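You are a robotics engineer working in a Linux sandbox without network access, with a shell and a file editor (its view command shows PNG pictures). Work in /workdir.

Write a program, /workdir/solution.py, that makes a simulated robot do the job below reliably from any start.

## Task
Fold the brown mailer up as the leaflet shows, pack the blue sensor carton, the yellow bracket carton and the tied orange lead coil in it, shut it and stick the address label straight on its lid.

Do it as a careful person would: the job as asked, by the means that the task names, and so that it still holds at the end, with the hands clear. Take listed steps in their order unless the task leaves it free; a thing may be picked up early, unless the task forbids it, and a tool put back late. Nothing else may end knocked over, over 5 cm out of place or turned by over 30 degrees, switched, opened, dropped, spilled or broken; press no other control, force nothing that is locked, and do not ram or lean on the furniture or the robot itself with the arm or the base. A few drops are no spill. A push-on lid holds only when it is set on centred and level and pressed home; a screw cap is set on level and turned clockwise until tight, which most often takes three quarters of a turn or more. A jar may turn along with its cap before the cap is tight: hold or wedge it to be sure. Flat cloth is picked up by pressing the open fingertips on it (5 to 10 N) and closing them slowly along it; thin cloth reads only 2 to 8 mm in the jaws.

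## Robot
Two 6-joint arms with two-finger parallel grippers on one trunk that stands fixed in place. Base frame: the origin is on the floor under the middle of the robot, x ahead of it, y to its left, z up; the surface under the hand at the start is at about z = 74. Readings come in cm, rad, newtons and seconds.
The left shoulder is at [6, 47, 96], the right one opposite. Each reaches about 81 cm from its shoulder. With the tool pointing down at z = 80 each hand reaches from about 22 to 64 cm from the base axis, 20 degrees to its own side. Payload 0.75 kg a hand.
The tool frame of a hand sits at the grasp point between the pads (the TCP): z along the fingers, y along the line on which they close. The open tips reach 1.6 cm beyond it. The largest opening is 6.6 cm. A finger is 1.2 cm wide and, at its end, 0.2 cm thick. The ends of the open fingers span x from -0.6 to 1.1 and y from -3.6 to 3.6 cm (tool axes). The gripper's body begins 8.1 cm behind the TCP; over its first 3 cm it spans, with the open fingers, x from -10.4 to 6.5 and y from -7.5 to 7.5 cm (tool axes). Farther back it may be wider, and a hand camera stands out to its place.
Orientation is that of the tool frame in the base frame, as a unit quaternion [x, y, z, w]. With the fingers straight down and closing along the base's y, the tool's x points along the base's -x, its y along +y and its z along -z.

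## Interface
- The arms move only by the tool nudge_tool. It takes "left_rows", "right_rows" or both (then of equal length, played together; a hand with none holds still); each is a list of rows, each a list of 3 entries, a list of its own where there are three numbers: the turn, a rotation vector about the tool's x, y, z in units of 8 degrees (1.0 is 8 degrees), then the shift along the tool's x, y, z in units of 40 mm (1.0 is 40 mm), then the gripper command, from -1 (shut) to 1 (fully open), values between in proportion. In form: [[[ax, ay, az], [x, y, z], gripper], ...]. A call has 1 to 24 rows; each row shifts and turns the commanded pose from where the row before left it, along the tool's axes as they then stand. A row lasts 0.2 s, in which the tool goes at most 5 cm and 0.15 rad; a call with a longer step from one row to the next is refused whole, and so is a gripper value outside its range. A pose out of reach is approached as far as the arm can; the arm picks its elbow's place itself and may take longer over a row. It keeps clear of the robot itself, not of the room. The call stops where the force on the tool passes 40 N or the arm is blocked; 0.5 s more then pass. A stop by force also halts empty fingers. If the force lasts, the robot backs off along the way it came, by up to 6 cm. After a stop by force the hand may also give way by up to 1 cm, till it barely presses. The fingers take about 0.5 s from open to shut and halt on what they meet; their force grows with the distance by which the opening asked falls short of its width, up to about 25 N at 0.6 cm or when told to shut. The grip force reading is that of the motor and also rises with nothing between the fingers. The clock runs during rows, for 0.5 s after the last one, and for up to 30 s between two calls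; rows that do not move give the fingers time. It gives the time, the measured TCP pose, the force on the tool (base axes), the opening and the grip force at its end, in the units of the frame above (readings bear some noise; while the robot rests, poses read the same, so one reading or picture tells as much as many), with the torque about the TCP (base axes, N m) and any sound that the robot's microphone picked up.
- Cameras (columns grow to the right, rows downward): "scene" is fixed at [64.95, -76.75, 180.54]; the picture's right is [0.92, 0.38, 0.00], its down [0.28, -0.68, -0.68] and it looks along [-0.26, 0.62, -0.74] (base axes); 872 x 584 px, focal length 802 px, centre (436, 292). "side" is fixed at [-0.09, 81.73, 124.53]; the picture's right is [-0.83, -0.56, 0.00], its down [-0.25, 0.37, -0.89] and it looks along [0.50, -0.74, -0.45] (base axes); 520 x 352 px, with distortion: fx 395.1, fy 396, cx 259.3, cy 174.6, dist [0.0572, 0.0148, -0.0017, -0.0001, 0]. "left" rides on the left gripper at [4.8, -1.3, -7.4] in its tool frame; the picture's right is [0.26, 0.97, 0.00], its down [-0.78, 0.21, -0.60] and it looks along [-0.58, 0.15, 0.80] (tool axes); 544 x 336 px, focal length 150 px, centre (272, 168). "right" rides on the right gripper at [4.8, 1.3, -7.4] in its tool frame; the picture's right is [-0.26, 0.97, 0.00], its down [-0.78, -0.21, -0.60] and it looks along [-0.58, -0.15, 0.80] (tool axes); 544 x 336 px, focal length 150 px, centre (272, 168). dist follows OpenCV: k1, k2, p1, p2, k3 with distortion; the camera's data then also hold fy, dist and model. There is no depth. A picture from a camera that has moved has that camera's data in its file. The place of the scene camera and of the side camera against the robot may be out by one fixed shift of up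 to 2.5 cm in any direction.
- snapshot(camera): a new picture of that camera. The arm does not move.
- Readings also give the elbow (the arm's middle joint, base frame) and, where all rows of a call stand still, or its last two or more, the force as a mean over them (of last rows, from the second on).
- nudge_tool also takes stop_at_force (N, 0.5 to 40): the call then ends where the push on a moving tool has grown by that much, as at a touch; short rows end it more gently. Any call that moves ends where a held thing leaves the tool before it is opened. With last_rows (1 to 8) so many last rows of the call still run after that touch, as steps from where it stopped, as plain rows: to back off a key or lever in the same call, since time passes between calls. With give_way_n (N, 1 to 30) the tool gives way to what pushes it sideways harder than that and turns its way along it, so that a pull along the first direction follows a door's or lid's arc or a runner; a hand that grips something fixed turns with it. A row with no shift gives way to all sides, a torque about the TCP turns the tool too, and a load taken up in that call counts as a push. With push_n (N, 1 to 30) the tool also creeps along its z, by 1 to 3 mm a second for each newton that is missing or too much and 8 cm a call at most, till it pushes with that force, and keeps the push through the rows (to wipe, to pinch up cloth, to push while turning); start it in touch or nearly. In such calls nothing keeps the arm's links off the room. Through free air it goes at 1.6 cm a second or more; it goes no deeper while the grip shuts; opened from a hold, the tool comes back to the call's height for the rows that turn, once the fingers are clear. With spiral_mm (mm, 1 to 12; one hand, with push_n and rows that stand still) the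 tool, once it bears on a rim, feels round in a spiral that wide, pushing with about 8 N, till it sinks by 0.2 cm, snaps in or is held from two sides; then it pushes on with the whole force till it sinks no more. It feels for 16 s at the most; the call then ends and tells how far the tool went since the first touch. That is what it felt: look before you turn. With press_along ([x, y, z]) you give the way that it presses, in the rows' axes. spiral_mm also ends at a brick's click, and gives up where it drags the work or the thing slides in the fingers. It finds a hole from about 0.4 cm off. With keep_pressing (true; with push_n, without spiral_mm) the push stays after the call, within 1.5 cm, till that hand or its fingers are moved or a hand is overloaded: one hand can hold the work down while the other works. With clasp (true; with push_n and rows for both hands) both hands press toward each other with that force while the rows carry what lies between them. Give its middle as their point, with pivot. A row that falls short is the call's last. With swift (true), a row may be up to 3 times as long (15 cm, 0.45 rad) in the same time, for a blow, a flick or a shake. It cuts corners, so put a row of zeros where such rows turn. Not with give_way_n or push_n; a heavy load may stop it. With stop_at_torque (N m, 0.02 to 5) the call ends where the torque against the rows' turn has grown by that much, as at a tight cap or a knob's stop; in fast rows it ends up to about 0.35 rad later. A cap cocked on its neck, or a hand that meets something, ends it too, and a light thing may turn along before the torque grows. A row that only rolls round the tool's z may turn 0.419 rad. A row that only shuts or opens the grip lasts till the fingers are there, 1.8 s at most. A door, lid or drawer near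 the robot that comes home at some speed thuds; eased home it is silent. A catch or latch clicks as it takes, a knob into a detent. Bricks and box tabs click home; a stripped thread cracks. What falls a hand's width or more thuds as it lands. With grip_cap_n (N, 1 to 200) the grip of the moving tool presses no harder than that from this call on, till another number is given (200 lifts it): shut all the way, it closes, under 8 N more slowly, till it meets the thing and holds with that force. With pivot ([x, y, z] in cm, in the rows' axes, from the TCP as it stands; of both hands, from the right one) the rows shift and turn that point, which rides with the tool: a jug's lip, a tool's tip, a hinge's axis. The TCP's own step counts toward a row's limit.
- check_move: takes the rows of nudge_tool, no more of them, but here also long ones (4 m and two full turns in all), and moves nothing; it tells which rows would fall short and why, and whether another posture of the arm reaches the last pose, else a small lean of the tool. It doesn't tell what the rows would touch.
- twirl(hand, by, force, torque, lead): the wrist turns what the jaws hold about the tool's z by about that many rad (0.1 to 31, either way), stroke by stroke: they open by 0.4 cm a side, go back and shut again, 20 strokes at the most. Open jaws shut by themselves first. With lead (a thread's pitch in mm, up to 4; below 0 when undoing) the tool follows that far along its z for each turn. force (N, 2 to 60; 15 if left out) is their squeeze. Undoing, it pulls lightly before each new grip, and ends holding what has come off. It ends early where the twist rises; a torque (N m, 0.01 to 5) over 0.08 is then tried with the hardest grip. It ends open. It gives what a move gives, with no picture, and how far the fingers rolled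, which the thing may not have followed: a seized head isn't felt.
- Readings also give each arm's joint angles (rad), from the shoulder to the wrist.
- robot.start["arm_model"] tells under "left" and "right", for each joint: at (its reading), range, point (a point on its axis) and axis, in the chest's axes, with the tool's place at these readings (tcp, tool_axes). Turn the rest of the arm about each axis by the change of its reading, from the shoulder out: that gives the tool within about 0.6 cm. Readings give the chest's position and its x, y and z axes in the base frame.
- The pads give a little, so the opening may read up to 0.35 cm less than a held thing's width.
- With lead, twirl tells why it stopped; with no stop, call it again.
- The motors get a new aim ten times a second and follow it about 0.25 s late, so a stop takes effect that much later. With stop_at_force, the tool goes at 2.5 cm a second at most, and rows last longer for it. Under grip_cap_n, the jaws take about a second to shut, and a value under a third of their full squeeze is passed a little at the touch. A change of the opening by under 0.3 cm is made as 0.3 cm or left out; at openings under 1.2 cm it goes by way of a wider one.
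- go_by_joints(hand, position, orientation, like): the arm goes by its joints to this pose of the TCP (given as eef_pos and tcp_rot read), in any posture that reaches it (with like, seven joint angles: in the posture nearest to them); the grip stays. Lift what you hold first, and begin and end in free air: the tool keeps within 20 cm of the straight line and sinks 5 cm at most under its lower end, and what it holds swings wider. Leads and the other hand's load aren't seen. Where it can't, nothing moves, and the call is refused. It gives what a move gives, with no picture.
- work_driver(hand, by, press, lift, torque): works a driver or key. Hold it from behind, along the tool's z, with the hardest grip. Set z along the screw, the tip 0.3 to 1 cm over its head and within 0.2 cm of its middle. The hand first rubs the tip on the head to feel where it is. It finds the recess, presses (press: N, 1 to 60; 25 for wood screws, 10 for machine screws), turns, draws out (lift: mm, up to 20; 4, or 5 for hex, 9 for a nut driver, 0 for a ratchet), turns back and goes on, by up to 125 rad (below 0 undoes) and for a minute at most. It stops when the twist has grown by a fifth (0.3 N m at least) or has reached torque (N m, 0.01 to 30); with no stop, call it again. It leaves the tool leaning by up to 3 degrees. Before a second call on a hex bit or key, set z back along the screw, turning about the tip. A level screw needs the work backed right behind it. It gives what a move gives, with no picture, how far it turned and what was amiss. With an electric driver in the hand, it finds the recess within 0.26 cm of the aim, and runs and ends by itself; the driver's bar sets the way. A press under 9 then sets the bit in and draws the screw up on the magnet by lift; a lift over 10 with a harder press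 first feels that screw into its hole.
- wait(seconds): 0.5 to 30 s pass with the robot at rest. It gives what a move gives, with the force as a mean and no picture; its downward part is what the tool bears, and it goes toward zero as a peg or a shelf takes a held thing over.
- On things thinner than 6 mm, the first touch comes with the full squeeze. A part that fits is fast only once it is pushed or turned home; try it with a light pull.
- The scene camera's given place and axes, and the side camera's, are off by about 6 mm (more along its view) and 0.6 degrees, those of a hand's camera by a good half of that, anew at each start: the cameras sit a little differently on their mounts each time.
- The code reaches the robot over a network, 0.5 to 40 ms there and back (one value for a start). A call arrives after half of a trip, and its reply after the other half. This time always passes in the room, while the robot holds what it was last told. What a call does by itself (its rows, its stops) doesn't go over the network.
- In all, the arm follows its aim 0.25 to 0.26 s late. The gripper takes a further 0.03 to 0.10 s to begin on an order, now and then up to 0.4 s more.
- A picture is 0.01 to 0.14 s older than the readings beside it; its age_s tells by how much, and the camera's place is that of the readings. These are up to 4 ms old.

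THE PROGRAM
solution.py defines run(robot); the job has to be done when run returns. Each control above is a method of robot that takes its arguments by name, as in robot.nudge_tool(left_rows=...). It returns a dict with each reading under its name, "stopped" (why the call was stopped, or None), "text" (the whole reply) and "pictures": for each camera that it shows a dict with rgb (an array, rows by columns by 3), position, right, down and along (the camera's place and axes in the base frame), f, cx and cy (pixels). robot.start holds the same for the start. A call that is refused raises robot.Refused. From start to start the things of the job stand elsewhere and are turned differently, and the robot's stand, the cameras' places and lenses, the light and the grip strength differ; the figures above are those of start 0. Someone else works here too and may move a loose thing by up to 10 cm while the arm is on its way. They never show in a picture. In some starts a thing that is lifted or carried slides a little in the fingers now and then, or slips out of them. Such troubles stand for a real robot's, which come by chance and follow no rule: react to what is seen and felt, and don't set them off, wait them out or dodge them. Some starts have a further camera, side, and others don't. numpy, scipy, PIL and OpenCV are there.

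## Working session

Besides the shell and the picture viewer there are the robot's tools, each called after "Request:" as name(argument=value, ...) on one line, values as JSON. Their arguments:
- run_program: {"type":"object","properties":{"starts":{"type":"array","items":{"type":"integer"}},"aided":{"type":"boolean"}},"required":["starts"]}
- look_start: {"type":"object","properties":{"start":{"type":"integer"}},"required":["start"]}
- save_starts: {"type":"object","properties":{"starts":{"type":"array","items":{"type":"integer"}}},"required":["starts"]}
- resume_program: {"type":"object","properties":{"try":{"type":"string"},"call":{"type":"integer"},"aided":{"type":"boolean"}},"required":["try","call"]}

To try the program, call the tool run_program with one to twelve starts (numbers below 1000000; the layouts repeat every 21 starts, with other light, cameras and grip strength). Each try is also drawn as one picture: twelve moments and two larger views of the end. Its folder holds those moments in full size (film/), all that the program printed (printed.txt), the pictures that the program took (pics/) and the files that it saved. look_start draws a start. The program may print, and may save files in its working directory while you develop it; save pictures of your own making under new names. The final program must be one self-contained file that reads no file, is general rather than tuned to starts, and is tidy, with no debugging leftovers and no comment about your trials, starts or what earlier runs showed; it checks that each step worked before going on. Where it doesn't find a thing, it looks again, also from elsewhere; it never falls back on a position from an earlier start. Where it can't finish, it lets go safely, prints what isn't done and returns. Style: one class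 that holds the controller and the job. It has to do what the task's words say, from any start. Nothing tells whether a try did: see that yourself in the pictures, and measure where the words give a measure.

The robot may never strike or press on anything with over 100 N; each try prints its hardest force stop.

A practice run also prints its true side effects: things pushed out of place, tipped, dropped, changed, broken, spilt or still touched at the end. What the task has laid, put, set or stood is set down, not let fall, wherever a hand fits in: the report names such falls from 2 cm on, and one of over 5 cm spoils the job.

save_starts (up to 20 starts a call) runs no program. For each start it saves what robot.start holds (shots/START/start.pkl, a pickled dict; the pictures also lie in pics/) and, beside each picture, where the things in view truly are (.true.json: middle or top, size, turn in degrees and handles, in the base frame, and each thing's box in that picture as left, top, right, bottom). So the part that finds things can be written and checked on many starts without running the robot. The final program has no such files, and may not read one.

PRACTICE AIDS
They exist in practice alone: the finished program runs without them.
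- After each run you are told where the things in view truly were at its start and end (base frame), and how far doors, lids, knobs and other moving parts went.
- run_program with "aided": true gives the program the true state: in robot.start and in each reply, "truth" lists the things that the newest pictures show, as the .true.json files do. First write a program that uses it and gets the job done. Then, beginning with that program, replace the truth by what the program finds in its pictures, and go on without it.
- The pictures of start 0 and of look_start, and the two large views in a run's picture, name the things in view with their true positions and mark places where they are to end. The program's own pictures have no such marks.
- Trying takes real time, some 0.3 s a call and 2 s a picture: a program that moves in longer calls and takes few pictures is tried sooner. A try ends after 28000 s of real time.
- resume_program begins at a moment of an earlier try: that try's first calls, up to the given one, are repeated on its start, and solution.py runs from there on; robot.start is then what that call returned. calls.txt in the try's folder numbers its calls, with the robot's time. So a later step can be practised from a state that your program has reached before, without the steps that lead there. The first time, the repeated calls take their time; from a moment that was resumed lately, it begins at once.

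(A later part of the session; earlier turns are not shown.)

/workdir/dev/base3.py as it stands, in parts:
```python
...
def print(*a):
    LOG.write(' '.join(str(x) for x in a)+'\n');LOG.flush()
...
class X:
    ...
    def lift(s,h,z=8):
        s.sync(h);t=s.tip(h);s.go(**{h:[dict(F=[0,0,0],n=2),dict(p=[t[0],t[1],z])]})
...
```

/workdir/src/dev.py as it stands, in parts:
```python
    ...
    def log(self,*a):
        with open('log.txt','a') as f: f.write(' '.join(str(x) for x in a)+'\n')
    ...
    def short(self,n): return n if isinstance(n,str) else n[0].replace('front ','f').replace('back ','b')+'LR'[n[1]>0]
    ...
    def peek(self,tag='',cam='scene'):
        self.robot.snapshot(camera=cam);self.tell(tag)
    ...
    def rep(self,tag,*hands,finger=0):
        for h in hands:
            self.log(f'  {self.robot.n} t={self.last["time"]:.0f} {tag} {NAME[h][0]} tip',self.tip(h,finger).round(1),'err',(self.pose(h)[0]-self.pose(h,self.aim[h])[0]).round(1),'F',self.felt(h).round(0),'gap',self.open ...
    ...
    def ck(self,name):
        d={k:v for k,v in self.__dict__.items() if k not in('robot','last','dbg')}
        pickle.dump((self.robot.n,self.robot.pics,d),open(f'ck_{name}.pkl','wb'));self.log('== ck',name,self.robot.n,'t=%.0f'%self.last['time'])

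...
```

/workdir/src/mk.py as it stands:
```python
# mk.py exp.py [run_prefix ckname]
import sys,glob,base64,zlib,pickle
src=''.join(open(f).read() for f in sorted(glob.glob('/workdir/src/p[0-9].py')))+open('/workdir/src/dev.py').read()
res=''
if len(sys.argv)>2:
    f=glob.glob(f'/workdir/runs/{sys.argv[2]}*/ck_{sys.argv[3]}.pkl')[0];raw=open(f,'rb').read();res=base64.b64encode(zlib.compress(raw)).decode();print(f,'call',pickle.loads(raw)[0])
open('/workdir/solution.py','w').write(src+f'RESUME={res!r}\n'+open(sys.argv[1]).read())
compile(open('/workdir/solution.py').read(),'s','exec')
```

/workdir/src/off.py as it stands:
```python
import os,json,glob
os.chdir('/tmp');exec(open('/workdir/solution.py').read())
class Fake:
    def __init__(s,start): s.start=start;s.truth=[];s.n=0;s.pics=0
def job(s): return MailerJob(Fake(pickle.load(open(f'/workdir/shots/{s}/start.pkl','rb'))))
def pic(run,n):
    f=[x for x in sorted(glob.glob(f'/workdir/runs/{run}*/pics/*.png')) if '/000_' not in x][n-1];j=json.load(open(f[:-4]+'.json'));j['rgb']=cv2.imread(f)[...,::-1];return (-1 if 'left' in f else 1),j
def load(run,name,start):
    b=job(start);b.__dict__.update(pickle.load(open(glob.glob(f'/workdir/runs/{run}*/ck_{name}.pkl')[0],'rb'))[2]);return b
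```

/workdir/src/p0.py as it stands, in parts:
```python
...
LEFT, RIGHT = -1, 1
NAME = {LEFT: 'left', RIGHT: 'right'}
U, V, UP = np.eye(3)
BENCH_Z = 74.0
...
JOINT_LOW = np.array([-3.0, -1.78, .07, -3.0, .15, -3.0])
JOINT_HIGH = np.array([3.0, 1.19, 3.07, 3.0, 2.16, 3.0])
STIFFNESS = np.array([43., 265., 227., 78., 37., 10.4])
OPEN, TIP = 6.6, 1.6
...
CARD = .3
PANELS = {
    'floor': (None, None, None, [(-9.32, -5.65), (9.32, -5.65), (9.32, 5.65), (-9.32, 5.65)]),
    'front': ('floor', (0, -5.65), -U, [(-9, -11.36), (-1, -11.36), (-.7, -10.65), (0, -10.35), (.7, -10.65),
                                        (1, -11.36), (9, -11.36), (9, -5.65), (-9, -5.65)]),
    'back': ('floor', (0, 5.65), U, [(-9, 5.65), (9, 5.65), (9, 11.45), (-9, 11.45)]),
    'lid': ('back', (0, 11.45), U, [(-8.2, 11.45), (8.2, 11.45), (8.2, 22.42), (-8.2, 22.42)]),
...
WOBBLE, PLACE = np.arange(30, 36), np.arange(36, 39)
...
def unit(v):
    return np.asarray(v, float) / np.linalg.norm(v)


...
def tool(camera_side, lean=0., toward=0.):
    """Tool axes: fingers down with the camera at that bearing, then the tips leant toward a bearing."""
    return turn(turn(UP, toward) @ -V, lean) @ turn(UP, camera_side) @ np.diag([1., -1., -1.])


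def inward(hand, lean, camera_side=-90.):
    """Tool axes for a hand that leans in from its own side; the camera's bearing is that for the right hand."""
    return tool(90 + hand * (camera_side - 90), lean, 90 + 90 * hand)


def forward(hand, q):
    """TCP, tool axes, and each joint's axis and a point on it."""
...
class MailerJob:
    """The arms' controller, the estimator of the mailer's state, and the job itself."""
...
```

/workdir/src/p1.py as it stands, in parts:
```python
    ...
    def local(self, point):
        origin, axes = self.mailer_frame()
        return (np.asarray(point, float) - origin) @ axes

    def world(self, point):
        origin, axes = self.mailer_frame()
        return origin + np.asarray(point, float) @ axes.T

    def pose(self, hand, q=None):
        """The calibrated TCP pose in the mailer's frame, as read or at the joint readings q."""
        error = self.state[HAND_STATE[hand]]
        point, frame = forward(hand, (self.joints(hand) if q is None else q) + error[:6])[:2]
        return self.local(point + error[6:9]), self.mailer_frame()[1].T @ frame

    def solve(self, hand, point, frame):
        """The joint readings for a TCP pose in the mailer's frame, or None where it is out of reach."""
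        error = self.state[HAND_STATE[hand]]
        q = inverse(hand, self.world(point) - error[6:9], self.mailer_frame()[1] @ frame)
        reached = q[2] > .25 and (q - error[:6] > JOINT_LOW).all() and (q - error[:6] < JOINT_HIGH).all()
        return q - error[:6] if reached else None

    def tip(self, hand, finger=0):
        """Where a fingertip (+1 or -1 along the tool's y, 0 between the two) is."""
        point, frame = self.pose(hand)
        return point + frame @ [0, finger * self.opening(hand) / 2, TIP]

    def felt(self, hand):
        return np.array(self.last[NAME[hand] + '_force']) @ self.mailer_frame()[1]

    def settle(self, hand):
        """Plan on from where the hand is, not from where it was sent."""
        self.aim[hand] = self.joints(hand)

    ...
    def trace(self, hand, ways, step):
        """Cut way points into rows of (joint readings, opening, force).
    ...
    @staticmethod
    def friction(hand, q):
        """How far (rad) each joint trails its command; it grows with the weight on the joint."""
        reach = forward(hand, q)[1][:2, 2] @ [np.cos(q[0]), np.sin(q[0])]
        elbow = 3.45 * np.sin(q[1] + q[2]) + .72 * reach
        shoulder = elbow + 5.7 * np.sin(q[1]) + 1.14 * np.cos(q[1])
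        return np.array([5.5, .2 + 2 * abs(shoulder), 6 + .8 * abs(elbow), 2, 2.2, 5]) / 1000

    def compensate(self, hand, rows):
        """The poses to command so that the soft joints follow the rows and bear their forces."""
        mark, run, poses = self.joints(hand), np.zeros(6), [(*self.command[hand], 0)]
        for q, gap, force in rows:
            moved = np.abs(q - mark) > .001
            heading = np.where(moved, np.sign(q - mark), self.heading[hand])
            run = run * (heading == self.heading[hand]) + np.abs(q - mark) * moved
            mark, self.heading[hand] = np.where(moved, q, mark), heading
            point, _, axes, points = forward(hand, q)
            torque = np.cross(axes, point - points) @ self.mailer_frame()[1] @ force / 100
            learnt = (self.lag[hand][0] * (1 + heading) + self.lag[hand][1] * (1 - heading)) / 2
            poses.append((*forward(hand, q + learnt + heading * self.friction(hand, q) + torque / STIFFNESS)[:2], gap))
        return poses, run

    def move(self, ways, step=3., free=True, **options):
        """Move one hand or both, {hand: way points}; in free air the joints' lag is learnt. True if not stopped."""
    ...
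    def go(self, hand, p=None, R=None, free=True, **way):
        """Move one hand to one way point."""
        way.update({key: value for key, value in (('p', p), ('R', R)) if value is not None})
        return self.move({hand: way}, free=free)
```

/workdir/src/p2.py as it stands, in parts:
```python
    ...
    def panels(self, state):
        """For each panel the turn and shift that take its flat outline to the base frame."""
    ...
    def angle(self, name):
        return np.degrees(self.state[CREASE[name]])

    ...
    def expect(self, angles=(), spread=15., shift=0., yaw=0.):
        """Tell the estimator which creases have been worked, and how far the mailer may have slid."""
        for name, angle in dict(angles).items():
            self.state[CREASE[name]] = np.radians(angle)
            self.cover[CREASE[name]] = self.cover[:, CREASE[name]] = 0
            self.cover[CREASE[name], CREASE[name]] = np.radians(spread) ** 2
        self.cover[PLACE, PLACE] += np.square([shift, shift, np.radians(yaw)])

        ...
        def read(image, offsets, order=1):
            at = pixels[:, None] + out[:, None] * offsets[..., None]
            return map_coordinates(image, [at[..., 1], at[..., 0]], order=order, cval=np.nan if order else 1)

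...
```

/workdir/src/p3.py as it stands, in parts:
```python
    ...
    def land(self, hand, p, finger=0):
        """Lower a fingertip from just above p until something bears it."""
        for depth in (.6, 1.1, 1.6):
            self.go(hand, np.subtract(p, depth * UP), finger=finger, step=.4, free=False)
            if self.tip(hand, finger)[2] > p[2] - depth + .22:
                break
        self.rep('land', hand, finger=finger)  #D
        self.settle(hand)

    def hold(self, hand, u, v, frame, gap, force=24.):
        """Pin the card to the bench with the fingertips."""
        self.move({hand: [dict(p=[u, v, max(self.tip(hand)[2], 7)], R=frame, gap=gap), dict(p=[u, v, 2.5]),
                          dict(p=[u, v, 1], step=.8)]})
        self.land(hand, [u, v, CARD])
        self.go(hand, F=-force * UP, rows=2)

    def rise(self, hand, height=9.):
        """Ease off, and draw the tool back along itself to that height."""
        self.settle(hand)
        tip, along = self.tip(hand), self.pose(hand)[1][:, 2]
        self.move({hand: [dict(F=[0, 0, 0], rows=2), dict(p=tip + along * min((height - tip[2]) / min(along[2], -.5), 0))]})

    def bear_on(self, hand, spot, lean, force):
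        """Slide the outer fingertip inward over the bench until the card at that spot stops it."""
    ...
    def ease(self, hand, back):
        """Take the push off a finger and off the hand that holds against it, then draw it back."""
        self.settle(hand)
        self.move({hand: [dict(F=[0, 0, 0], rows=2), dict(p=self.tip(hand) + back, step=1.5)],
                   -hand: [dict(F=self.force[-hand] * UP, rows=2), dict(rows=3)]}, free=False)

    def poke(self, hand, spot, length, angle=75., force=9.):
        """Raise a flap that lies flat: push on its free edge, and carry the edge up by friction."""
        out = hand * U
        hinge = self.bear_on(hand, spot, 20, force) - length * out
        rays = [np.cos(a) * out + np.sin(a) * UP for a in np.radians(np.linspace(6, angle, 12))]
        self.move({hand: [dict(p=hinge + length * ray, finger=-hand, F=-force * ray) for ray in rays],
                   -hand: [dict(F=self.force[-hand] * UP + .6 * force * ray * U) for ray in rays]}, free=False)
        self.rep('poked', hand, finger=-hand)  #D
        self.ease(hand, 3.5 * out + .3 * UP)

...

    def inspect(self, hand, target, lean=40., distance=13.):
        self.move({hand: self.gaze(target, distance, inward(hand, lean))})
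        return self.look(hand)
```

```bash
cd /workdir/src; python3 - <<'E'
s=open('p3.py').read()
s=s.replace('''(.6, 1.1, 1.6)''','''(.4, .8, 1.2, 1.6)''').replace('- depth + .22','- depth + .2').replace('force=24.','force=28.')
a=s.index("    def poke(");b=s.index("    def inspect(")
s=s[:a]+'''    def lever(self, hand, hinge, out, angle, push, lift, along=0 * U):
        """Carry the outer fingertip up round a crease, bearing toward it with push and round it with lift."""
        side, hold = np.cross(out, UP), self.force[-hand] * UP
        for _ in range(4):
            self.settle(hand)
            arm = self.tip(hand, -hand) - hinge
            now, radius = np.arctan2(arm[2], arm @ out), np.hypot(arm[2], arm @ out)
            self.log('   lever %.0f r %.1f' % (np.degrees(now), radius), self.tip(hand, -hand), self.felt(hand).round())  #D
            if np.degrees(now) > angle - 8:
                break
            turns = np.linspace(now, min(now + .55, np.radians(angle)), 6)[1:]
            rays = [(np.cos(a) * out + np.sin(a) * UP, np.cos(a) * UP - np.sin(a) * out) for a in turns]
            forces = [along - push * ray + lift * round_ for ray, round_ in rays]
            self.move({hand: [dict(p=hinge + side * (arm @ side) + radius * ray, finger=-hand, F=force)
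                              for (ray, _), force in zip(rays, forces)],
                       -hand: [dict(F=hold - .6 * force * (U + V)) for force in forces]}, free=False)

    def poke(self, hand, spot, length, angle=70., force=9.):
        """Raise a flap that lies flat: push on its free edge, and carry the edge up by friction."""
        out = hand * U
        self.lever(hand, self.bear_on(hand, spot, 20, force) - length * out, out, angle, force, 1.5)
        self.ease(hand, 3.5 * out + .3 * UP)

    def hook(self, hand, end, angle):
        """Raise the front (-1) or back (+1) wall by the root of its bent ear."""
        self.go(hand, [hand * 15, end * 10.2, 1.2], inward(hand, 48), finger=-hand, step=2)
        root = self.bear_on(hand, (hand * 9.3, end * 10.2), 48, 5)
        self.lever(hand, np.array([0, end * 5.65, root[2]]), end * V, angle, 0, 5, -5 * hand * U)
        self.peek('hooked')  #D
        self.settle(hand)
        self.move({hand: dict(p=[root[0], end * 9.6, 2.4], finger=-hand, F=[0, 0, 0], rows=3),
                   -hand: dict(F=self.force[-hand] * UP, rows=3)}, free=False)
        self.go(hand, [hand * 16, end * 9.6, 3], finger=-hand, step=2)

'''+s[b:]
open('p3.py','w').write(s)
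E
cat > x2.py <<'E'
def experiment(b):
    b.hold(RIGHT,-2,1.5,inward(RIGHT,30,0),5)
    b.expect(shift=.3,yaw=1);b.inspect(LEFT,[-10,6,0]);b.ck('held')
    b.poke(LEFT,(-14,7.9),5)
    b.expect({('back ear',LEFT):25},shift=.5,yaw=2);b.inspect(LEFT,[-10,6,0]);b.ck('ear')
    if b.angle(('back ear',LEFT))<15: return
    b.hook(LEFT,1,60)
    b.expect({('back ear',LEFT):30,'back':20},shift=.5,yaw=2);b.inspect(LEFT,[-10,8,2]);b.ck('hook');b.peek()
E
python3 mk.py x2.py 019 cal
```

```text
/workdir/runs/019_start20/ck_cal.pkl call 14
```

Request:
resume_program(try="019_start20", call=14, aided=true)

```text
start 20: the program ran to its end; ended at 53 s after 28 calls; force stops 1, the hardest at 40 N; side effects: pk box is still touched; picture: runs/020_start20/film.png
truly, at the start (base frame, cm): brown mailer middle [31.3, 0.2, 74.1], turned -87.0 degrees; blue sensor carton middle [35.0, 38.4, 74.9], turned -115.0 degrees; brown mailer inside top [31.7, 0.3, 74.3], turned -87.0 degrees; yellow bracket carton middle [44.7, 23.5, 74.9], turned 130.0 degrees; tied orange lead coil middle [64.7, 34.0, 74.8], turned -112.0 degrees; address label middle [27.2, -33.1, 81.5], turned -118.0 degrees; brown mailer back wall middle [39.8, 0.7, 74.1], turned to -0.0 degrees (shut 90.0, open 0.0); brown mailer right back ear middle [40.3, -10.8, 74.1], turned to 0.0 degrees (shut 90.0, open 0.0); brown mailer right outer wall middle [32.0, -12.0, 74.1], turned to -0.0 degrees (shut 90.0, open 0.0); brown mailer right wall top middle [32.2, -15.2, 74.1], turned to 0.0 degrees (shut 90.0, open 0.0); brown mailer front wall middle [22.8, -0.2, 74.1], turned to 0.0 degrees (shut 90.0, open 0.0); brown mailer right front ear middle [23.5, -11.7, 74.1], turned to -0.0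 degrees (shut 90.0, open 0.0); brown mailer lid middle [48.2, 1.2, 74.1], turned to -0.0 degrees (shut 90.0, open 0.0); brown mailer right inner wall middle [32.3, -18.4, 74.1], turned to 0.0 degrees (shut 90.0, open 0.0); brown mailer right lid wing middle [48.9, -9.1, 74.1], turned to 0.0 degrees (shut 90.0, open 0.0); brown mailer left back ear middle [39.0, 12.2, 74.1], turned to 0.0 degrees (shut 90.0, open 0.0)
truly, at the end (base frame, cm): brown mailer middle [31.0, 0.1, 74.1], turned -85.0 degrees; blue sensor carton middle [35.0, 38.4, 74.9], turned -115.0 degrees; brown mailer inside top [31.4, 0.1, 74.3], turned -85.0 degrees; yellow bracket carton middle [44.7, 23.5, 74.9], turned 130.0 degrees; tied orange lead coil middle [64.7, 34.0, 74.8], turned -112.0 degrees; address label middle [27.2, -33.1, 81.5], turned -118.0 degrees; brown mailer back wall middle [39.3, 0.8, 75.4], turned to 24.6 degrees (shut 90.0, open 0.0); brown mailer front wall middle [22.5, -0.7, 74.2], turned to 0.2 degrees (shut 90.0, open 0.0); brown mailer left back ear middle [37.6, 11.8, 76.5], turned to 33.4 degrees (shut 90.0, open 0.0); brown mailer left outer wall middle [29.9, 12.3, 74.2], turned to 0.3 degrees (shut 90.0, open 0.0); brown mailer left lid wing middle [46.0, 11.8, 78.8], turned to 0.2 degrees (shut 90.0, open 0.0); brown mailer right outer wall middle [32.1, -12.1, 74.2], turned to 0.6 degrees (shut 90.0, open 0.0); brown mailer right back ear middle [40.2, -10.6, 75.3], turned to 0.1 degrees (shut 90.0, open 0.0); brown mailer lid middle [46.9, 1.5, 78.7], turned to -1.2 degrees (shut 90.0, open 0.0); brown mailer left wall top middle [29.6, 15.5, 74.2], turned to -0.0 degrees (shut 90.0, open 0.0); brown mailer left front ear middle [21.6, 10.7, 74.2], turned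 to 0.0 degrees (shut 90.0, open 0.0)
truly, parts that move: brown mailer back wall turns from 90 (shut) to 0 (open) degrees: -0 at the start, -0 to 59.2 on the way, 24.6 at the end; brown mailer right back ear turns from 90 (shut) to 0 (open) degrees: 0 at the start, 0 to 0.1 on the way, 0.1 at the end; brown mailer right outer wall turns from 90 (shut) to 0 (open) degrees: -0 at the start, -0 to 0.6 on the way, 0.6 at the end; brown mailer right wall top turns from 90 (shut) to 0 (open) degrees: 0 at the start, 0 to 0 on the way, 0 at the end; brown mailer front wall turns from 90 (shut) to 0 (open) degrees: 0 at the start, 0 to 0.2 on the way, 0.2 at the end; brown mailer right front ear turns from 90 (shut) to 0 (open) degrees: -0 at the start, -0 to -0 on the way, -0 at the end; brown mailer lid turns from 90 (shut) to 0 (open) degrees: -0 at the start, -1.2 to -0 on the way, -1.2 at the end; brown mailer right inner wall turns from 90 (shut) to 0 (open) degrees: 0 at the start, 0 to 0 on the way, 0 at the end
```

```bash
cd /workdir; ./L
```

```text
/workdir/runs/020_start20
  16 t=23 land r tip [-2.2  1.9  0.4] err [-0.2  0.4  0.5] F [ 3. -2.  5.] gap 5.12
 look pic9 l ok 172 0.25 [ 31.5   0.3 -87.4] err [ 0.1 -0.2 -0.4] 
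== ck held 19 t=25
  21 t=28 land l tip [-15.2   8.   -0.1] err [0.  0.1 0.3] F [-10.  -9.  14.] gap 6.6
  22 t=29 bear l tip [-13.7   7.8  -0.1] err [ 0.3 -0.2 -0. ] F [-15.  -3.   8.] gap 6.6
   lever 0 r 5.0 [-13.72   7.83  -0.13] [-15.  -3.   8.]
   lever 26 r 4.9 [-13.17   7.81   2.  ] [-14.  -0.   2.]
   lever 43 r 5.0 [-12.39   7.84   3.29] [-18.  -4.  10.]
   lever 50 r 5.0 [-11.92   7.84   3.74] [-20.  -8.  16.]
 look pic10 l ok 166 0.25 [ 31.4   0.1 -87.6] err [ 0.1 -0.1 -0.6] bearL=21(23)
== ck ear 29 t=38
  32 t=42 land l tip [-10.4  10.4   0. ] err [0.1 0.2 0.4] F [-6. -5.  8.] gap 6.58
  33 t=44 bear l tip [-8.9  9.8  0. ] err [ 0.3 -0.5  0. ] F [-10.  -3.   7.] gap 6.6
   lever 0 r 4.2 [-8.89  9.84  0.03] [-10.  -3.   7.]
   lever 27 r 3.7 [-8.87  8.97  1.75] [ -3.  10. -10.]
!!! stopped in row 5 (right hand): the force on the tool passed its limit at 40 N (the readings are from after the stop); the commanded pose is now the measured one []
   lever 50 r 3.4 [-9.37  7.84  2.63] [-2. -1. -2.]
   lever 63 r 3.3 [-9.17  7.15  2.91] [-10.  10.  -4.]
 #37 pic11 hooked TRUE [31.0, 0.2] -84.0  back=59 bearL=60
 look pic12 l ok 139 0.25 [ 31.    0.1 -85.2] err [ 0.  -0.  -0.2] back=24(25) bearL=33(33)
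== ck hook 41 t=53
 #42 pic13  TRUE [31.0, 0.1] -85.0  back=25 bearL=33
end t=53 calls 42
```

```bash
cd /workdir/src; python3 - <<'E'
s=open('p1.py').read()
s=s.replace('''    def friction(hand, q):
        """How far (rad) each joint trails its command; it grows with the weight on the joint."""''','''    def friction(hand, q, torque):
        """How far (rad) each joint trails its command; it grows with the load on the joint."""''')
s=s.replace(".2 + 2 * abs(shoulder), 6 + .8 * abs(elbow)",".2 + 2 * abs(shoulder - torque[1]), 6 + .8 * abs(elbow - torque[2])")
s=s.replace('''            poses.append((*forward(hand, q + learnt + heading * self.friction(hand, q) + torque / STIFFNESS)[:2], gap))
''','''            lead = learnt + heading * self.friction(hand, q, torque) + torque / STIFFNESS
            poses.append((*forward(hand, q + lead)[:2], gap))
''')
open('p1.py','w').write(s)
s=open('p3.py').read()
s=s.replace('force=28.','force=22.').replace('angle=70., force=9.','angle=58., force=8.').replace("for _ in range(4):\n            self.settle","for _ in range(3):\n            self.settle")
s=s.replace('''    def inspect(''','''    def shift_to(self, hand, x, y):
        """Slide the mailer over the bench under the hand that holds its floor."""
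        self.settle(hand)
        self.go(hand, F=-8 * UP, rows=2)
        for _ in range(2):
            start, way = self.tip(hand), self.local([x, y, BENCH_Z])
            if np.linalg.norm(way) > .8:
                self.go(hand, start + way, F=-8 * UP + 3 * unit(way), step=1.2)
                self.settle(hand)
                moved = self.tip(hand) - start
                self.state[PLACE[:2]] = self.world(moved)[:2]
                self.expect(shift=.3 + .1 * np.linalg.norm(moved), yaw=1 + .3 * np.linalg.norm(moved))

    def inspect(''')
s+='''
    # ------------------------------------------------------------------ walls and ears

    @staticmethod
    def round_wall(end, u, radius, angle):
        """A point that has turned with the front (-1) or back (+1) wall, at that radius from its crease."""
        return np.array([u, end * (5.65 + radius * np.cos(np.radians(angle))), CARD / 2 + radius * np.sin(np.radians(angle))])

    def swing_back(self, steps):
        """Push the back wall over by its lid, with the shut left fingers as a peg; steps are (angle, u, lean)."""
        ways = [dict(p=self.round_wall(1, u, 13, angle), R=inward(LEFT, lean), gap=0) for angle, u, lean in steps]
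        self.move({LEFT: ways[0]})
        self.move({LEFT: ways[1:]}, step=2, free=False)
        self.rep('swung', LEFT)  #D
        self.peek('swung')  #D

    def raise_back(self):
        start = self.angle('back') - 10
        self.swing_back([(start, -16, 52), (start + 1, -11.5, 55), (start + 12, -11, 62)] + [(a, -10.5, 68) for a in (45, 60, 75, 90)])
        self.move({LEFT: [dict(p=self.round_wall(1, u, 13, a)) for a, u in ((70, -10.5), (50, -10.5), (35, -11), (35, -17))]})

    def crease_back(self):
        start = self.angle('back') - 17
        self.swing_back([(start, -17, 68), (start, -10.5, 68)] + [(a, -10, 68) for a in (55, 70, 85, 100, 115)]
                        + [(130, -9, 60), (145, -8, 50), (160, -7, 40), (170, -7, 36), (176, -7, 36)])
        self.move({LEFT: [dict(p=self.round_wall(1, u, 13, a), R=inward(LEFT, lean)) for a, u, lean in (
            (160, -7, 40), (145, -8, 50), (130, -9, 60), (110, -10, 68), (90, -10, 68), (72, -10, 68), (72, -18, 68))]})

    def crease_front(self):
        frame = tool(-90, 35, 90)
        self.move({LEFT: [dict(p=[-14, -9, 10], R=frame, gap=0), dict(p=[2.5, -12.4, 8]), dict(p=[2.5, -12.4, 1.3], step=2)]})
        arc = [self.round_wall(-1, 2.5, 4.5, a) for a in (*range(40, 170, 15), 172)]
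        self.move({LEFT: [dict(p=p) for p in [[2.5, -10.4, 1.7]] + arc] + [dict(F=-6 * UP, rows=2)]}, step=1.2, free=False)
        self.rep('front', LEFT)  #D
        self.peek('front')  #D
        self.move({LEFT: [dict(p=p, F=[0, 0, 0]) for p in arc[-2:1:-1]] + [dict(p=[2.5, -9.5, 8]), dict(p=[-12, -9.5, 11])]})

    def fold_ear(self, hand, end):
        """Push an ear in round its upright crease, far enough that it springs back to nearly square."""
        def beside(radius, angle):
            a = np.radians(angle)
            return [hand * (9 + radius * np.cos(a)), end * (5.65 - radius * np.sin(a)), 2.3]

        self.move({hand: [dict(p=[hand * 17, end * 8.5, 5], R=inward(hand, 52), gap=0), dict(p=beside(4, -35), step=2)]})
        arc = [beside(r, a) for r, a in ((3.5, -10), (3.4, 15), (3.5, 40), (3.7, 65), (3.9, 90), (4.1, 112), (4.3, 132), (4.4, 148))]
        self.move({hand: [dict(p=p, rows=2) for p in arc]}, free=False)
        self.rep('ear', hand)  #D
        self.peek('ear')  #D
        self.move({hand: [dict(p=arc[-3]), dict(p=[hand * 12, end * 2.2, 2.6]), dict(p=[hand * 17, end * 2.2, 5])]}, step=2)
'''
open('p3.py','w').write(s)
E
cat > dry.py <<'E'
exec(open('/workdir/src/off.py').read())
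import sys
from scipy.spatial import cKDTree
def box(x,y,s): 
    g=[np.linspace(a,b,int((b-a)/.8)+2) for a,b in(x,y,s)];P=np.array(np.meshgrid(*g)).reshape(3,-1).T;P[:,2]=1.6-P[:,2];return P
def hull(h,g):
    H=dict(rail=box((-2.2,3),(-7.5,7.5),(8.8,11.3)),cam=box((3,6.3),(h*1.3-2,h*1.3+2),(8.5,12.5)),d405=np.vstack([box((-11.5,-6.5),(-2.3,2.3),(11.2,15.5)),box((-6.5,-2),(-1.5,1.5),(11.2,14))]),wrist=box((-3,3),(-3,3),(11.3,24)))
    H['finger']=np.vstack([box((-.3-.33*t,.85+.26*t),(g/2+.087*t,g/2+.2+.49*t),(s,s+.01))*[1,k,1] for k in(-1,1) for s in np.arange(0,8.8,.7) for t in[min(s,6.7)]])
    return H
class Dry(MailerJob):
    skip=()
    def log(s,*a):
        if a[0]=='unreachable': print(a[0],a[1],a[2].get('p'),a[3],np.degrees(a[4]).round())
    def peek(s,*a): pass
    def ck(s,n): pass
    def look(s,*h): return len(h)
    def joints(s,h): return s.aim[h] if h in s.aim else MailerJob.joints(s,h)
    def opening(s,h): return s.gap.get(h,6.6)
    def land(s,h,p,finger=0): s.go(h,p,finger=finger)
    def cloud(s,h,q,g):
        p,R=s.pose(h,q);return {k:s.world(p+v@R.T) for k,v in hull(h,g).items()}
    def move(s,ways,step=3.,free=True,**o):
        T={h:s.trace(h,w if isinstance(w,list) else [w],step) for h,w in ways.items()};N=max(map(len,T.values()));worst={}
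        pts={}
        for n,(F,sh) in s.panels(s.state).items():
            O=np.array(PANELS[n][3],'f4');G=np.mgrid[O[:,0].min():O[:,0].max()+.01:.4,O[:,1].min():O[:,1].max()+.01:.4].reshape(2,-1).T
            G=G[[cv2.pointPolygonTest(O,(float(a),float(b)),False)>=0 for a,b in G]] if n not in CACHE else CACHE[n];CACHE[n]=G;pts[n]=cKDTree(G@F[:,:2].T+sh)
        def w(k,d): worst[k]=min(worst.get(k,9),d)
        for i in range(N):
            C={h:s.cloud(h,*(T[h][((i+1)*len(T[h])-1)//N][:2] if h in T else (s.aim[h],s.gap[h]))) for h in NAME}
            for h in T:
                q=T[h][((i+1)*len(T[h])-1)//N][0];w((NAME[h][0],'limit'),min(np.min(q-JOINT_LOW),np.min(JOINT_HIGH-q))*8);other=cKDTree(np.vstack(list(C[-h].values())))
                for k,P in C[h].items():
                    w((NAME[h][0],k,'hand'),other.query(P,distance_upper_bound=3)[0].min()-.5)
                    w((NAME[h][0],k,'plate'),np.maximum(P[:,0]-17.3,P[:,2]-83.3).min())
                    if k!='finger': w((NAME[h][0],k,'table'),P[:,2].min()-74.3)
                    for n,t in pts.items():
                        if k!='finger' or (free and n not in('floor',) and t.data[:,2].max()>75): w((NAME[h][0],k,s.short(n)),t.query(P,distance_upper_bound=3)[0].min()-.4)
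        for h,t in T.items(): s.aim[h],s.gap[h],s.force[h]=t[-1]
        bad={' '.join(k):round(float(d),1) for k,d in worst.items() if d<.6}
        f=sys._getframe(1);names=[]
        while f and len(names)<3 and f.f_code.co_name!='<module>': names.append(f'{f.f_code.co_name}:{f.f_lineno}');f=f.f_back
        if bad: print('<'.join(names),bad)
        return True
CACHE={}
def dry(x,y,**ang):
    b=Dry(Fake(pickle.load(open('/workdir/shots/20/start.pkl','rb'))));b.state[PLACE]=[x,y,-np.pi/2]
    for h in NAME: b.aim[h]=b.solve(h,np.array([h*20,0,16.]),inward(h,35))
    return b
E
cat > x2.py <<'E'
def flap_hold(b,hand): b.hold(hand,hand*19.5,0,inward(hand,7,180),OPEN,18)
def experiment(b,x=40):
    b.rise(RIGHT,3);b.hold(RIGHT,1,-2.6,inward(RIGHT,30,0),4.5)
    b.raise_back();b.expect({'back':47},shift=.5,yaw=2);b.inspect(LEFT,[-10,8,4]);b.ck('b90')
    b.shift_to(RIGHT,x,4);b.rise(RIGHT);b.go(RIGHT,[19,-2,12],inward(RIGHT,7,180));b.inspect(LEFT,[-10,6,3]);flap_hold(b,RIGHT);b.ck('b90s')
    b.crease_back();b.expect({'back':87},shift=.5,yaw=2);b.inspect(LEFT,[-10,2,3]);b.ck('back');b.peek()
    b.rise(RIGHT,12);b.go(RIGHT,[12,-4,10],inward(RIGHT,30,0));b.hold(RIGHT,-1.5,-2.4,inward(RIGHT,30,0),4.5)
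    b.expect(shift=.3,yaw=1);b.inspect(LEFT,[-10,-5,0])
    b.poke(LEFT,(-14,-7.9),5)
    b.expect({('front ear',LEFT):22},shift=.5,yaw=2);b.inspect(LEFT,[-10,-5,0]);b.ck('fear')
    if b.angle(('front ear',LEFT))<15: return
    b.hook(LEFT,-1,62)
    b.expect({('front ear',LEFT):30,'front':25},shift=.5,yaw=2);b.inspect(LEFT,[-10,-5,0]);b.ck('fhook')
    b.rise(RIGHT);b.go(RIGHT,[19,-3,12],inward(RIGHT,7,180));flap_hold(b,RIGHT)
    b.crease_front();b.expect({'front':87},shift=.5,yaw=2);b.inspect(LEFT,[-10,0,2]);b.ck('front')
    for end,n in((1,'back ear'),(-1,'front ear')):
        b.fold_ear(LEFT,end);b.expect({(n,LEFT):76},shift=.3,yaw=1);b.expect({'back':b.angle('back'),'front':b.angle('front')},6)
    b.inspect(LEFT,[-10,0,2]);b.ck('ears');b.peek()
E
python3 mk.py x2.py 020 hook; cat > t2.py <<'E'
exec(open('/workdir/src/dry.py').read())
for x0,x in((29,40),(40,45)):
    print('---',x0,x);b=dry(x0,2);b.expect({'back':25,('back ear',-1):33});b.hold(RIGHT,-2,1.5,inward(RIGHT,30,0),5)
    try: experiment(b,x)
    except RuntimeError as e: print(traceback.format_exc()[-500:])
E
python3 t2.py
```

```text
/workdir/runs/020_start20/ck_hook.pkl call 41
--- 29 40
go:281<shift_to:606<experiment:727 {'r rail lid': -0.4, 'r rail wingR': 0.2, 'r cam back': 0.1, 'r cam lid': 0.3, 'r cam bearR': 0.1, 'r cam wingR': 0.3, 'r finger back': -0.4, 'r finger lid': -0.3}
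hold:536<experiment:729 {'r rail lid': 0.5}
go:281<land:19<hold:538 {'r rail lid': 0.5}
go:281<hold:539<experiment:729 {'r rail lid': 0.5}
bear_on:553<poke:585<experiment:731 {'r rail lid': 0.5}
lever:578<poke:585<experiment:731 {'r rail lid': 0.5}
lever:578<poke:585<experiment:731 {'l rail hand': 0.5, 'l finger hand': 0.2, 'r rail lid': 0.5, 'r d405 hand': 0.2}
ease:562<poke:586<experiment:731 {'l rail hand': 0.5, 'l finger hand': 0.2, 'r rail lid': 0.5, 'r d405 hand': 0.2}
bear_on:551<hook:591<experiment:734 {'l finger fearL': -0.4}
go:281<land:19<bear_on:552 {'l finger fearL': -0.2}
bear_on:553<hook:591<experiment:734 {'l finger fearL': -0.3, 'r rail lid': 0.5}
lever:578<hook:592<experiment:734 {'r rail lid': 0.5}
lever:578<hook:592<experiment:734 {'r rail lid': 0.5}
hook:595<experiment:734 {'r rail lid': 0.5}
go:281<hook:597<experiment:734 {'l finger fearL': 0.4}
rise:545<experiment:736 {'r rail lid': 0.5, 'r finger front': 0.2}
go:281<experiment:736 {'r d405 tuck': 0.3}
crease_front:645<experiment:737 {'l cam plate': -1.6}
crease_front:647<experiment:737 {'l cam plate': -1.0}
fold_ear:660<experiment:739 {'l rail lid': 0.4, 'l rail wingL': 0.2, 'l d405 wingL': 0.1, 'l wrist wingL': -0.3}
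fold_ear:663<experiment:739 {'l wrist wingL': 0.4, 'l finger bearL': -0.3, 'l finger wingL': 0.6}
fold_ear:660<experiment:739 {'l d405 wingL': -0.1}
fold_ear:663<experiment:739 {'l d405 wingL': 0.4, 'l finger fearL': -0.3}
--- 40 45
go:281<shift_to:606<experiment:727 {'r finger back': 0.1}
swing_back:626<crease_back:638<experiment:728 {'l limit': 0.3}
unreachable -1 [-10.5   16.91   6.65] 1.0 [-11.  68.  48. -74.  71.  21.]
Traceback (most recent call last):
  File "/workdir/src/t2.py", line 4, in <module>
    try: experiment(b,x)
         ~~~~~~~~~~^^^^^
  File "<string>", line 728, in experiment
  File "<string>", line 638, in crease_back
  File "<string>", line 627, in swing_back
  File "<string>", line 23, in move
  File "<string>", line 216, in trace
RuntimeError: the left hand cannot reach where it has to
```

```bash
cd /workdir/src; python3 - <<'E'
s=open('p0.py').read()
s=s.replace('''def inward(hand, lean, camera_side=-90.):
    """Tool axes for a hand that leans in from its own side; the camera's bearing is that for the right hand."""
    return tool(90 + hand * (camera_side - 90), lean, 90 + 90 * hand)''','''def inward(hand, lean, camera_side=-90., toward=180.):
    """Tool axes for a hand that leans in from its own side; bearings are the right hand's, mirrored for the left."""
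    return tool(90 + hand * (camera_side - 90), lean, 90 + hand * (toward - 90))''')
open('p0.py','w').write(s)
s=open('p3.py').read()
s=s.replace("frame = tool(-90, 35, 90)","frame = tool(-115, 32, 65)")
s=s.replace("R=inward(hand, 52), gap=0), dict(p=beside(4, -35)","R=frame, gap=0), dict(p=beside(4, -35)").replace('''        self.move({hand: [dict(p=[hand * 17, end * 8.5, 5]''','''        frame = inward(hand, 52, -105, 168 if end > 0 else 180)
        self.move({hand: [dict(p=[hand * 17, end * 8.5, 5]''')
open('p3.py','w').write(s)
s=open('x2.py').read()
s=s.replace("x=40","x=41").replace("b.hold(RIGHT,-1.5,-2.4","b.hold(RIGHT,0,-2.4")
open('x2.py','w').write(s)
E
python3 mk.py x2.py 020 hook; sed -i 's/((29,40),(40,45))/((31,41),)/' t2.py; python3 t2.py | grep -v "{'r rail lid': 0.5}"
```

```text
/workdir/runs/020_start20/ck_hook.pkl call 41
--- 31 41
go:281<shift_to:606<experiment:728 {'r rail lid': -0.3, 'r rail wingR': 0.4, 'r finger back': -0.3, 'r finger lid': -0.4}
go:281<land:19<hold:538 {'r rail lid': 0.5, 'r rail wingR': 0.6}
go:281<hold:539<experiment:730 {'r rail lid': 0.5, 'r rail wingR': 0.6}
bear_on:553<poke:585<experiment:732 {'r rail lid': 0.5, 'r rail wingR': 0.6}
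lever:578<poke:585<experiment:732 {'r rail lid': 0.5, 'r rail wingR': 0.6}
lever:578<poke:585<experiment:732 {'l finger hand': 0.5, 'r rail lid': 0.5, 'r rail wingR': 0.6, 'r d405 hand': 0.5}
ease:562<poke:586<experiment:732 {'l finger hand': 0.5, 'r rail lid': 0.5, 'r rail wingR': 0.6, 'r d405 hand': 0.5}
bear_on:551<hook:591<experiment:735 {'l finger fearL': -0.4}
go:281<land:19<bear_on:552 {'l finger fearL': -0.2}
bear_on:553<hook:591<experiment:735 {'l finger fearL': -0.3, 'r rail lid': 0.5, 'r rail wingR': 0.6}
lever:578<hook:592<experiment:735 {'r rail lid': 0.5, 'r rail wingR': 0.6}
lever:578<hook:592<experiment:735 {'r rail lid': 0.5, 'r rail wingR': 0.6}
hook:595<experiment:735 {'r rail lid': 0.5, 'r rail wingR': 0.6}
go:281<hook:597<experiment:735 {'l finger fearL': 0.4}
rise:545<experiment:737 {'r rail lid': 0.5, 'r rail wingR': 0.6, 'r finger front': 0.2}
go:281<experiment:737 {'r d405 tuck': 0.5}
crease_front:645<experiment:738 {'l limit': 0.5, 'l rail plate': 0.4, 'l cam plate': -0.7}
crease_front:647<experiment:738 {'l cam plate': 0.1}
fold_ear:661<experiment:740 {'l rail lid': 0.6}
fold_ear:664<experiment:740 {'l finger bearL': -0.3}
fold_ear:664<experiment:740 {'l finger fearL': -0.3}
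```

Request:
resume_program(try="020_start20", call=41, aided=true)

```text
start 20: the program ran to its end; ended at 124 s after 46 calls; force stops 1, the hardest at 40 N; side effects: pk box is still touched; picture: runs/021_start20/film.png
truly, at the start (base frame, cm): brown mailer middle [31.3, 0.2, 74.1], turned -87.0 degrees; blue sensor carton middle [35.0, 38.4, 74.9], turned -115.0 degrees; brown mailer inside top [31.7, 0.3, 74.3], turned -87.0 degrees; yellow bracket carton middle [44.7, 23.5, 74.9], turned 130.0 degrees; tied orange lead coil middle [64.7, 34.0, 74.8], turned -112.0 degrees; address label middle [27.2, -33.1, 81.5], turned -118.0 degrees; brown mailer back wall middle [39.8, 0.7, 74.1], turned to -0.0 degrees (shut 90.0, open 0.0); brown mailer right back ear middle [40.3, -10.8, 74.1], turned to 0.0 degrees (shut 90.0, open 0.0); brown mailer right outer wall middle [32.0, -12.0, 74.1], turned to -0.0 degrees (shut 90.0, open 0.0); brown mailer right wall top middle [32.2, -15.2, 74.1], turned to 0.0 degrees (shut 90.0, open 0.0); brown mailer front wall middle [22.8, -0.2, 74.1], turned to 0.0 degrees (shut 90.0, open 0.0); brown mailer right front ear middle [23.5, -11.7, 74.1], turned to -0.0 degrees (shut 90.0, open 0.0); brown mailer lid middle [48.2, 1.2, 74.1], turned to -0.0 degrees (shut 90.0, open 0.0); brown mailer right inner wall middle [32.3, -18.4, 74.1], turned to 0.0 degrees (shut 90.0, open 0.0); brown mailer right lid wing middle [48.9, -9.1, 74.1], turned to 0.0 degrees (shut 90.0, open 0.0); brown mailer left back ear middle [39.0, 12.2, 74.1], turned to 0.0 degrees (shut 90.0, open 0.0)
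truly, at the end (base frame, cm): brown mailer middle [38.6, 4.6, 74.1], turned -82.0 degrees; blue sensor carton middle [35.0, 38.4, 74.9], turned -115.0 degrees; brown mailer inside top [39.0, 4.7, 74.3], turned -82.0 degrees; yellow bracket carton middle [45.2, 23.7, 74.9], turned 124.0 degrees; tied orange lead coil middle [64.7, 34.0, 74.8], turned -112.0 degrees; address label middle [27.2, -33.1, 81.5], turned -118.0 degrees; brown mailer front wall middle [30.2, 3.4, 74.2], turned to 0.2 degrees (shut 90.0, open 0.0); brown mailer back wall middle [46.7, 5.8, 75.6], turned to 30.8 degrees (shut 90.0, open 0.0); brown mailer left inner wall middle [35.9, 23.1, 74.2], turned to -0.1 degrees (shut 90.0, open 0.0); brown mailer right outer wall middle [40.4, -7.5, 74.2], turned to 0.1 degrees (shut 90.0, open 0.0); brown mailer left wall top middle [36.4, 19.9, 74.2], turned to 0.0 degrees (shut 90.0, open 0.0); brown mailer right front ear middle [32.0, -8.0, 74.2], turned to 1.3 degrees (shut 90.0, open 0.0); brown mailer left outer wall middle [36.9, 16.7, 74.2], turned to 0.1 degrees (shut 90.0, open 0.0); brown mailer left front ear middle [28.6, 14.7, 74.2], turned to 0.0 degrees (shut 90.0, open 0.0); brown mailer right back ear middle [48.2, -5.6, 75.6], turned to 0.4 degrees (shut 90.0, open 0.0); brown mailer right wall top middle [40.9, -10.7, 74.2], turned to 0.1 degrees (shut 90.0, open 0.0)
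truly, parts that move: brown mailer back wall turns from 90 (shut) to 0 (open) degrees: -0 at the start, -0 to 85.4 on the way, 30.8 at the end; brown mailer right back ear turns from 90 (shut) to 0 (open) degrees: 0 at the start, 0 to 0.4 on the way, 0.4 at the end; brown mailer right outer wall turns from 90 (shut) to 0 (open) degrees: -0 at the start, -0.3 to 0.6 on the way, 0.1 at the end; brown mailer right wall top turns from 90 (shut) to 0 (open) degrees: 0 at the start, 0 to 0.1 on the way, 0.1 at the end; brown mailer front wall turns from 90 (shut) to 0 (open) degrees: 0 at the start, 0 to 0.2 on the way, 0.2 at the end; brown mailer right front ear turns from 90 (shut) to 0 (open) degrees: -0 at the start, -0 to 1.3 on the way, 1.3 at the end; brown mailer lid turns from 90 (shut) to 0 (open) degrees: -0 at the start, -1.2 to 6.8 on the way, -0.6 at the end; brown mailer right inner wall turns from 90 (shut) to 0 (open) degrees: 0 at the start, 0 to 0.2 on the way, 0.1 at the end
```

```bash
cd /workdir; ./L
```

```text
/workdir/runs/021_start20
  44 t=57 land r tip [ 0.7 -2.3  0.4] err [-0.3  0.3  0.5] F [ 5. -3.  9.] gap 4.68
  47 t=63 swung l tip [-10.5   6.   13.4] err [-0.   0.3  0.2] F [ 0.  4. -2.] gap 0.0
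 #48 pic13 swung TRUE [31.3, 0.3] -86.0  back=85 lid=7 bearL=33 wingL=29
 look pic14 l ok 149 0.25 [ 31.4   0.3 -86.9] err [ 0.1  0.  -0.9] back=36(35) bearL=33(33) wingL=0(16)
== ck b90 51 t=67
 look pic15 l BAD 121 1.00 [ 39.3   4.6 -81.3] err [ 0.5 -0.   0.7] back=36 bearL=32(32) wingL=0(15)
  62 t=84 land r tip [19.3  0.  -0.1] err [-0.2  0.   0.4] F [ 1. -2.  6.] gap 6.58
== ck b90s 63 t=85
  66 t=93 swung l tip [-7.1 -7.2  1.6] err [-0.1  0.2  0.5] F [-3. -1.  3.] gap 0.0
 #67 pic16 swung TRUE [38.8, 4.7] -81.0  
 look pic17 l ok 151 0.50 [ 38.8   4.6 -81.9] err [-0.  -0.1 -0.9] back=30 bearL=32(32) wingL=0(15)
== ck back 70 t=98
 #71 pic18  TRUE [38.8, 4.7] -81.0  bearL=32 wingL=15
  76 t=110 land r tip [-0.2 -2.2  0.4] err [-0.2  0.2  0.5] F [ 5. -5.  4.] gap 4.55
 look pic19 l ok 126 0.50 [ 38.7   4.7 -82. ] err [-0.1 -0.1  0. ] back=30(31) bearL=32
  81 t=116 land l tip [-15.1  -7.6  -0.1] err [0.1 0.3 0.4] F [-6. -5.  8.] gap 6.6
  82 t=118 bear l tip [-12.4  -8.    0.5] err [ 1.5 -0.5  0.6] F [-3. -1.  2.] gap 6.58
   lever 0 r 5.0 [-12.36  -8.     0.5 ] [-3. -1.  2.]
   lever 45 r 4.3 [-10.42  -8.34   3.56] [ 0.  0. -2.]
   lever 64 r 4.1 [-9.14 -8.74  4.19] [-2. -1. -2.]
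 look pic20 l ok 134 0.25 [ 38.4   4.4 -82. ] err [-0.2 -0.2 -0. ] back=30(31) bearL=32
== ck fear 87 t=124
end t=124 calls 87
```

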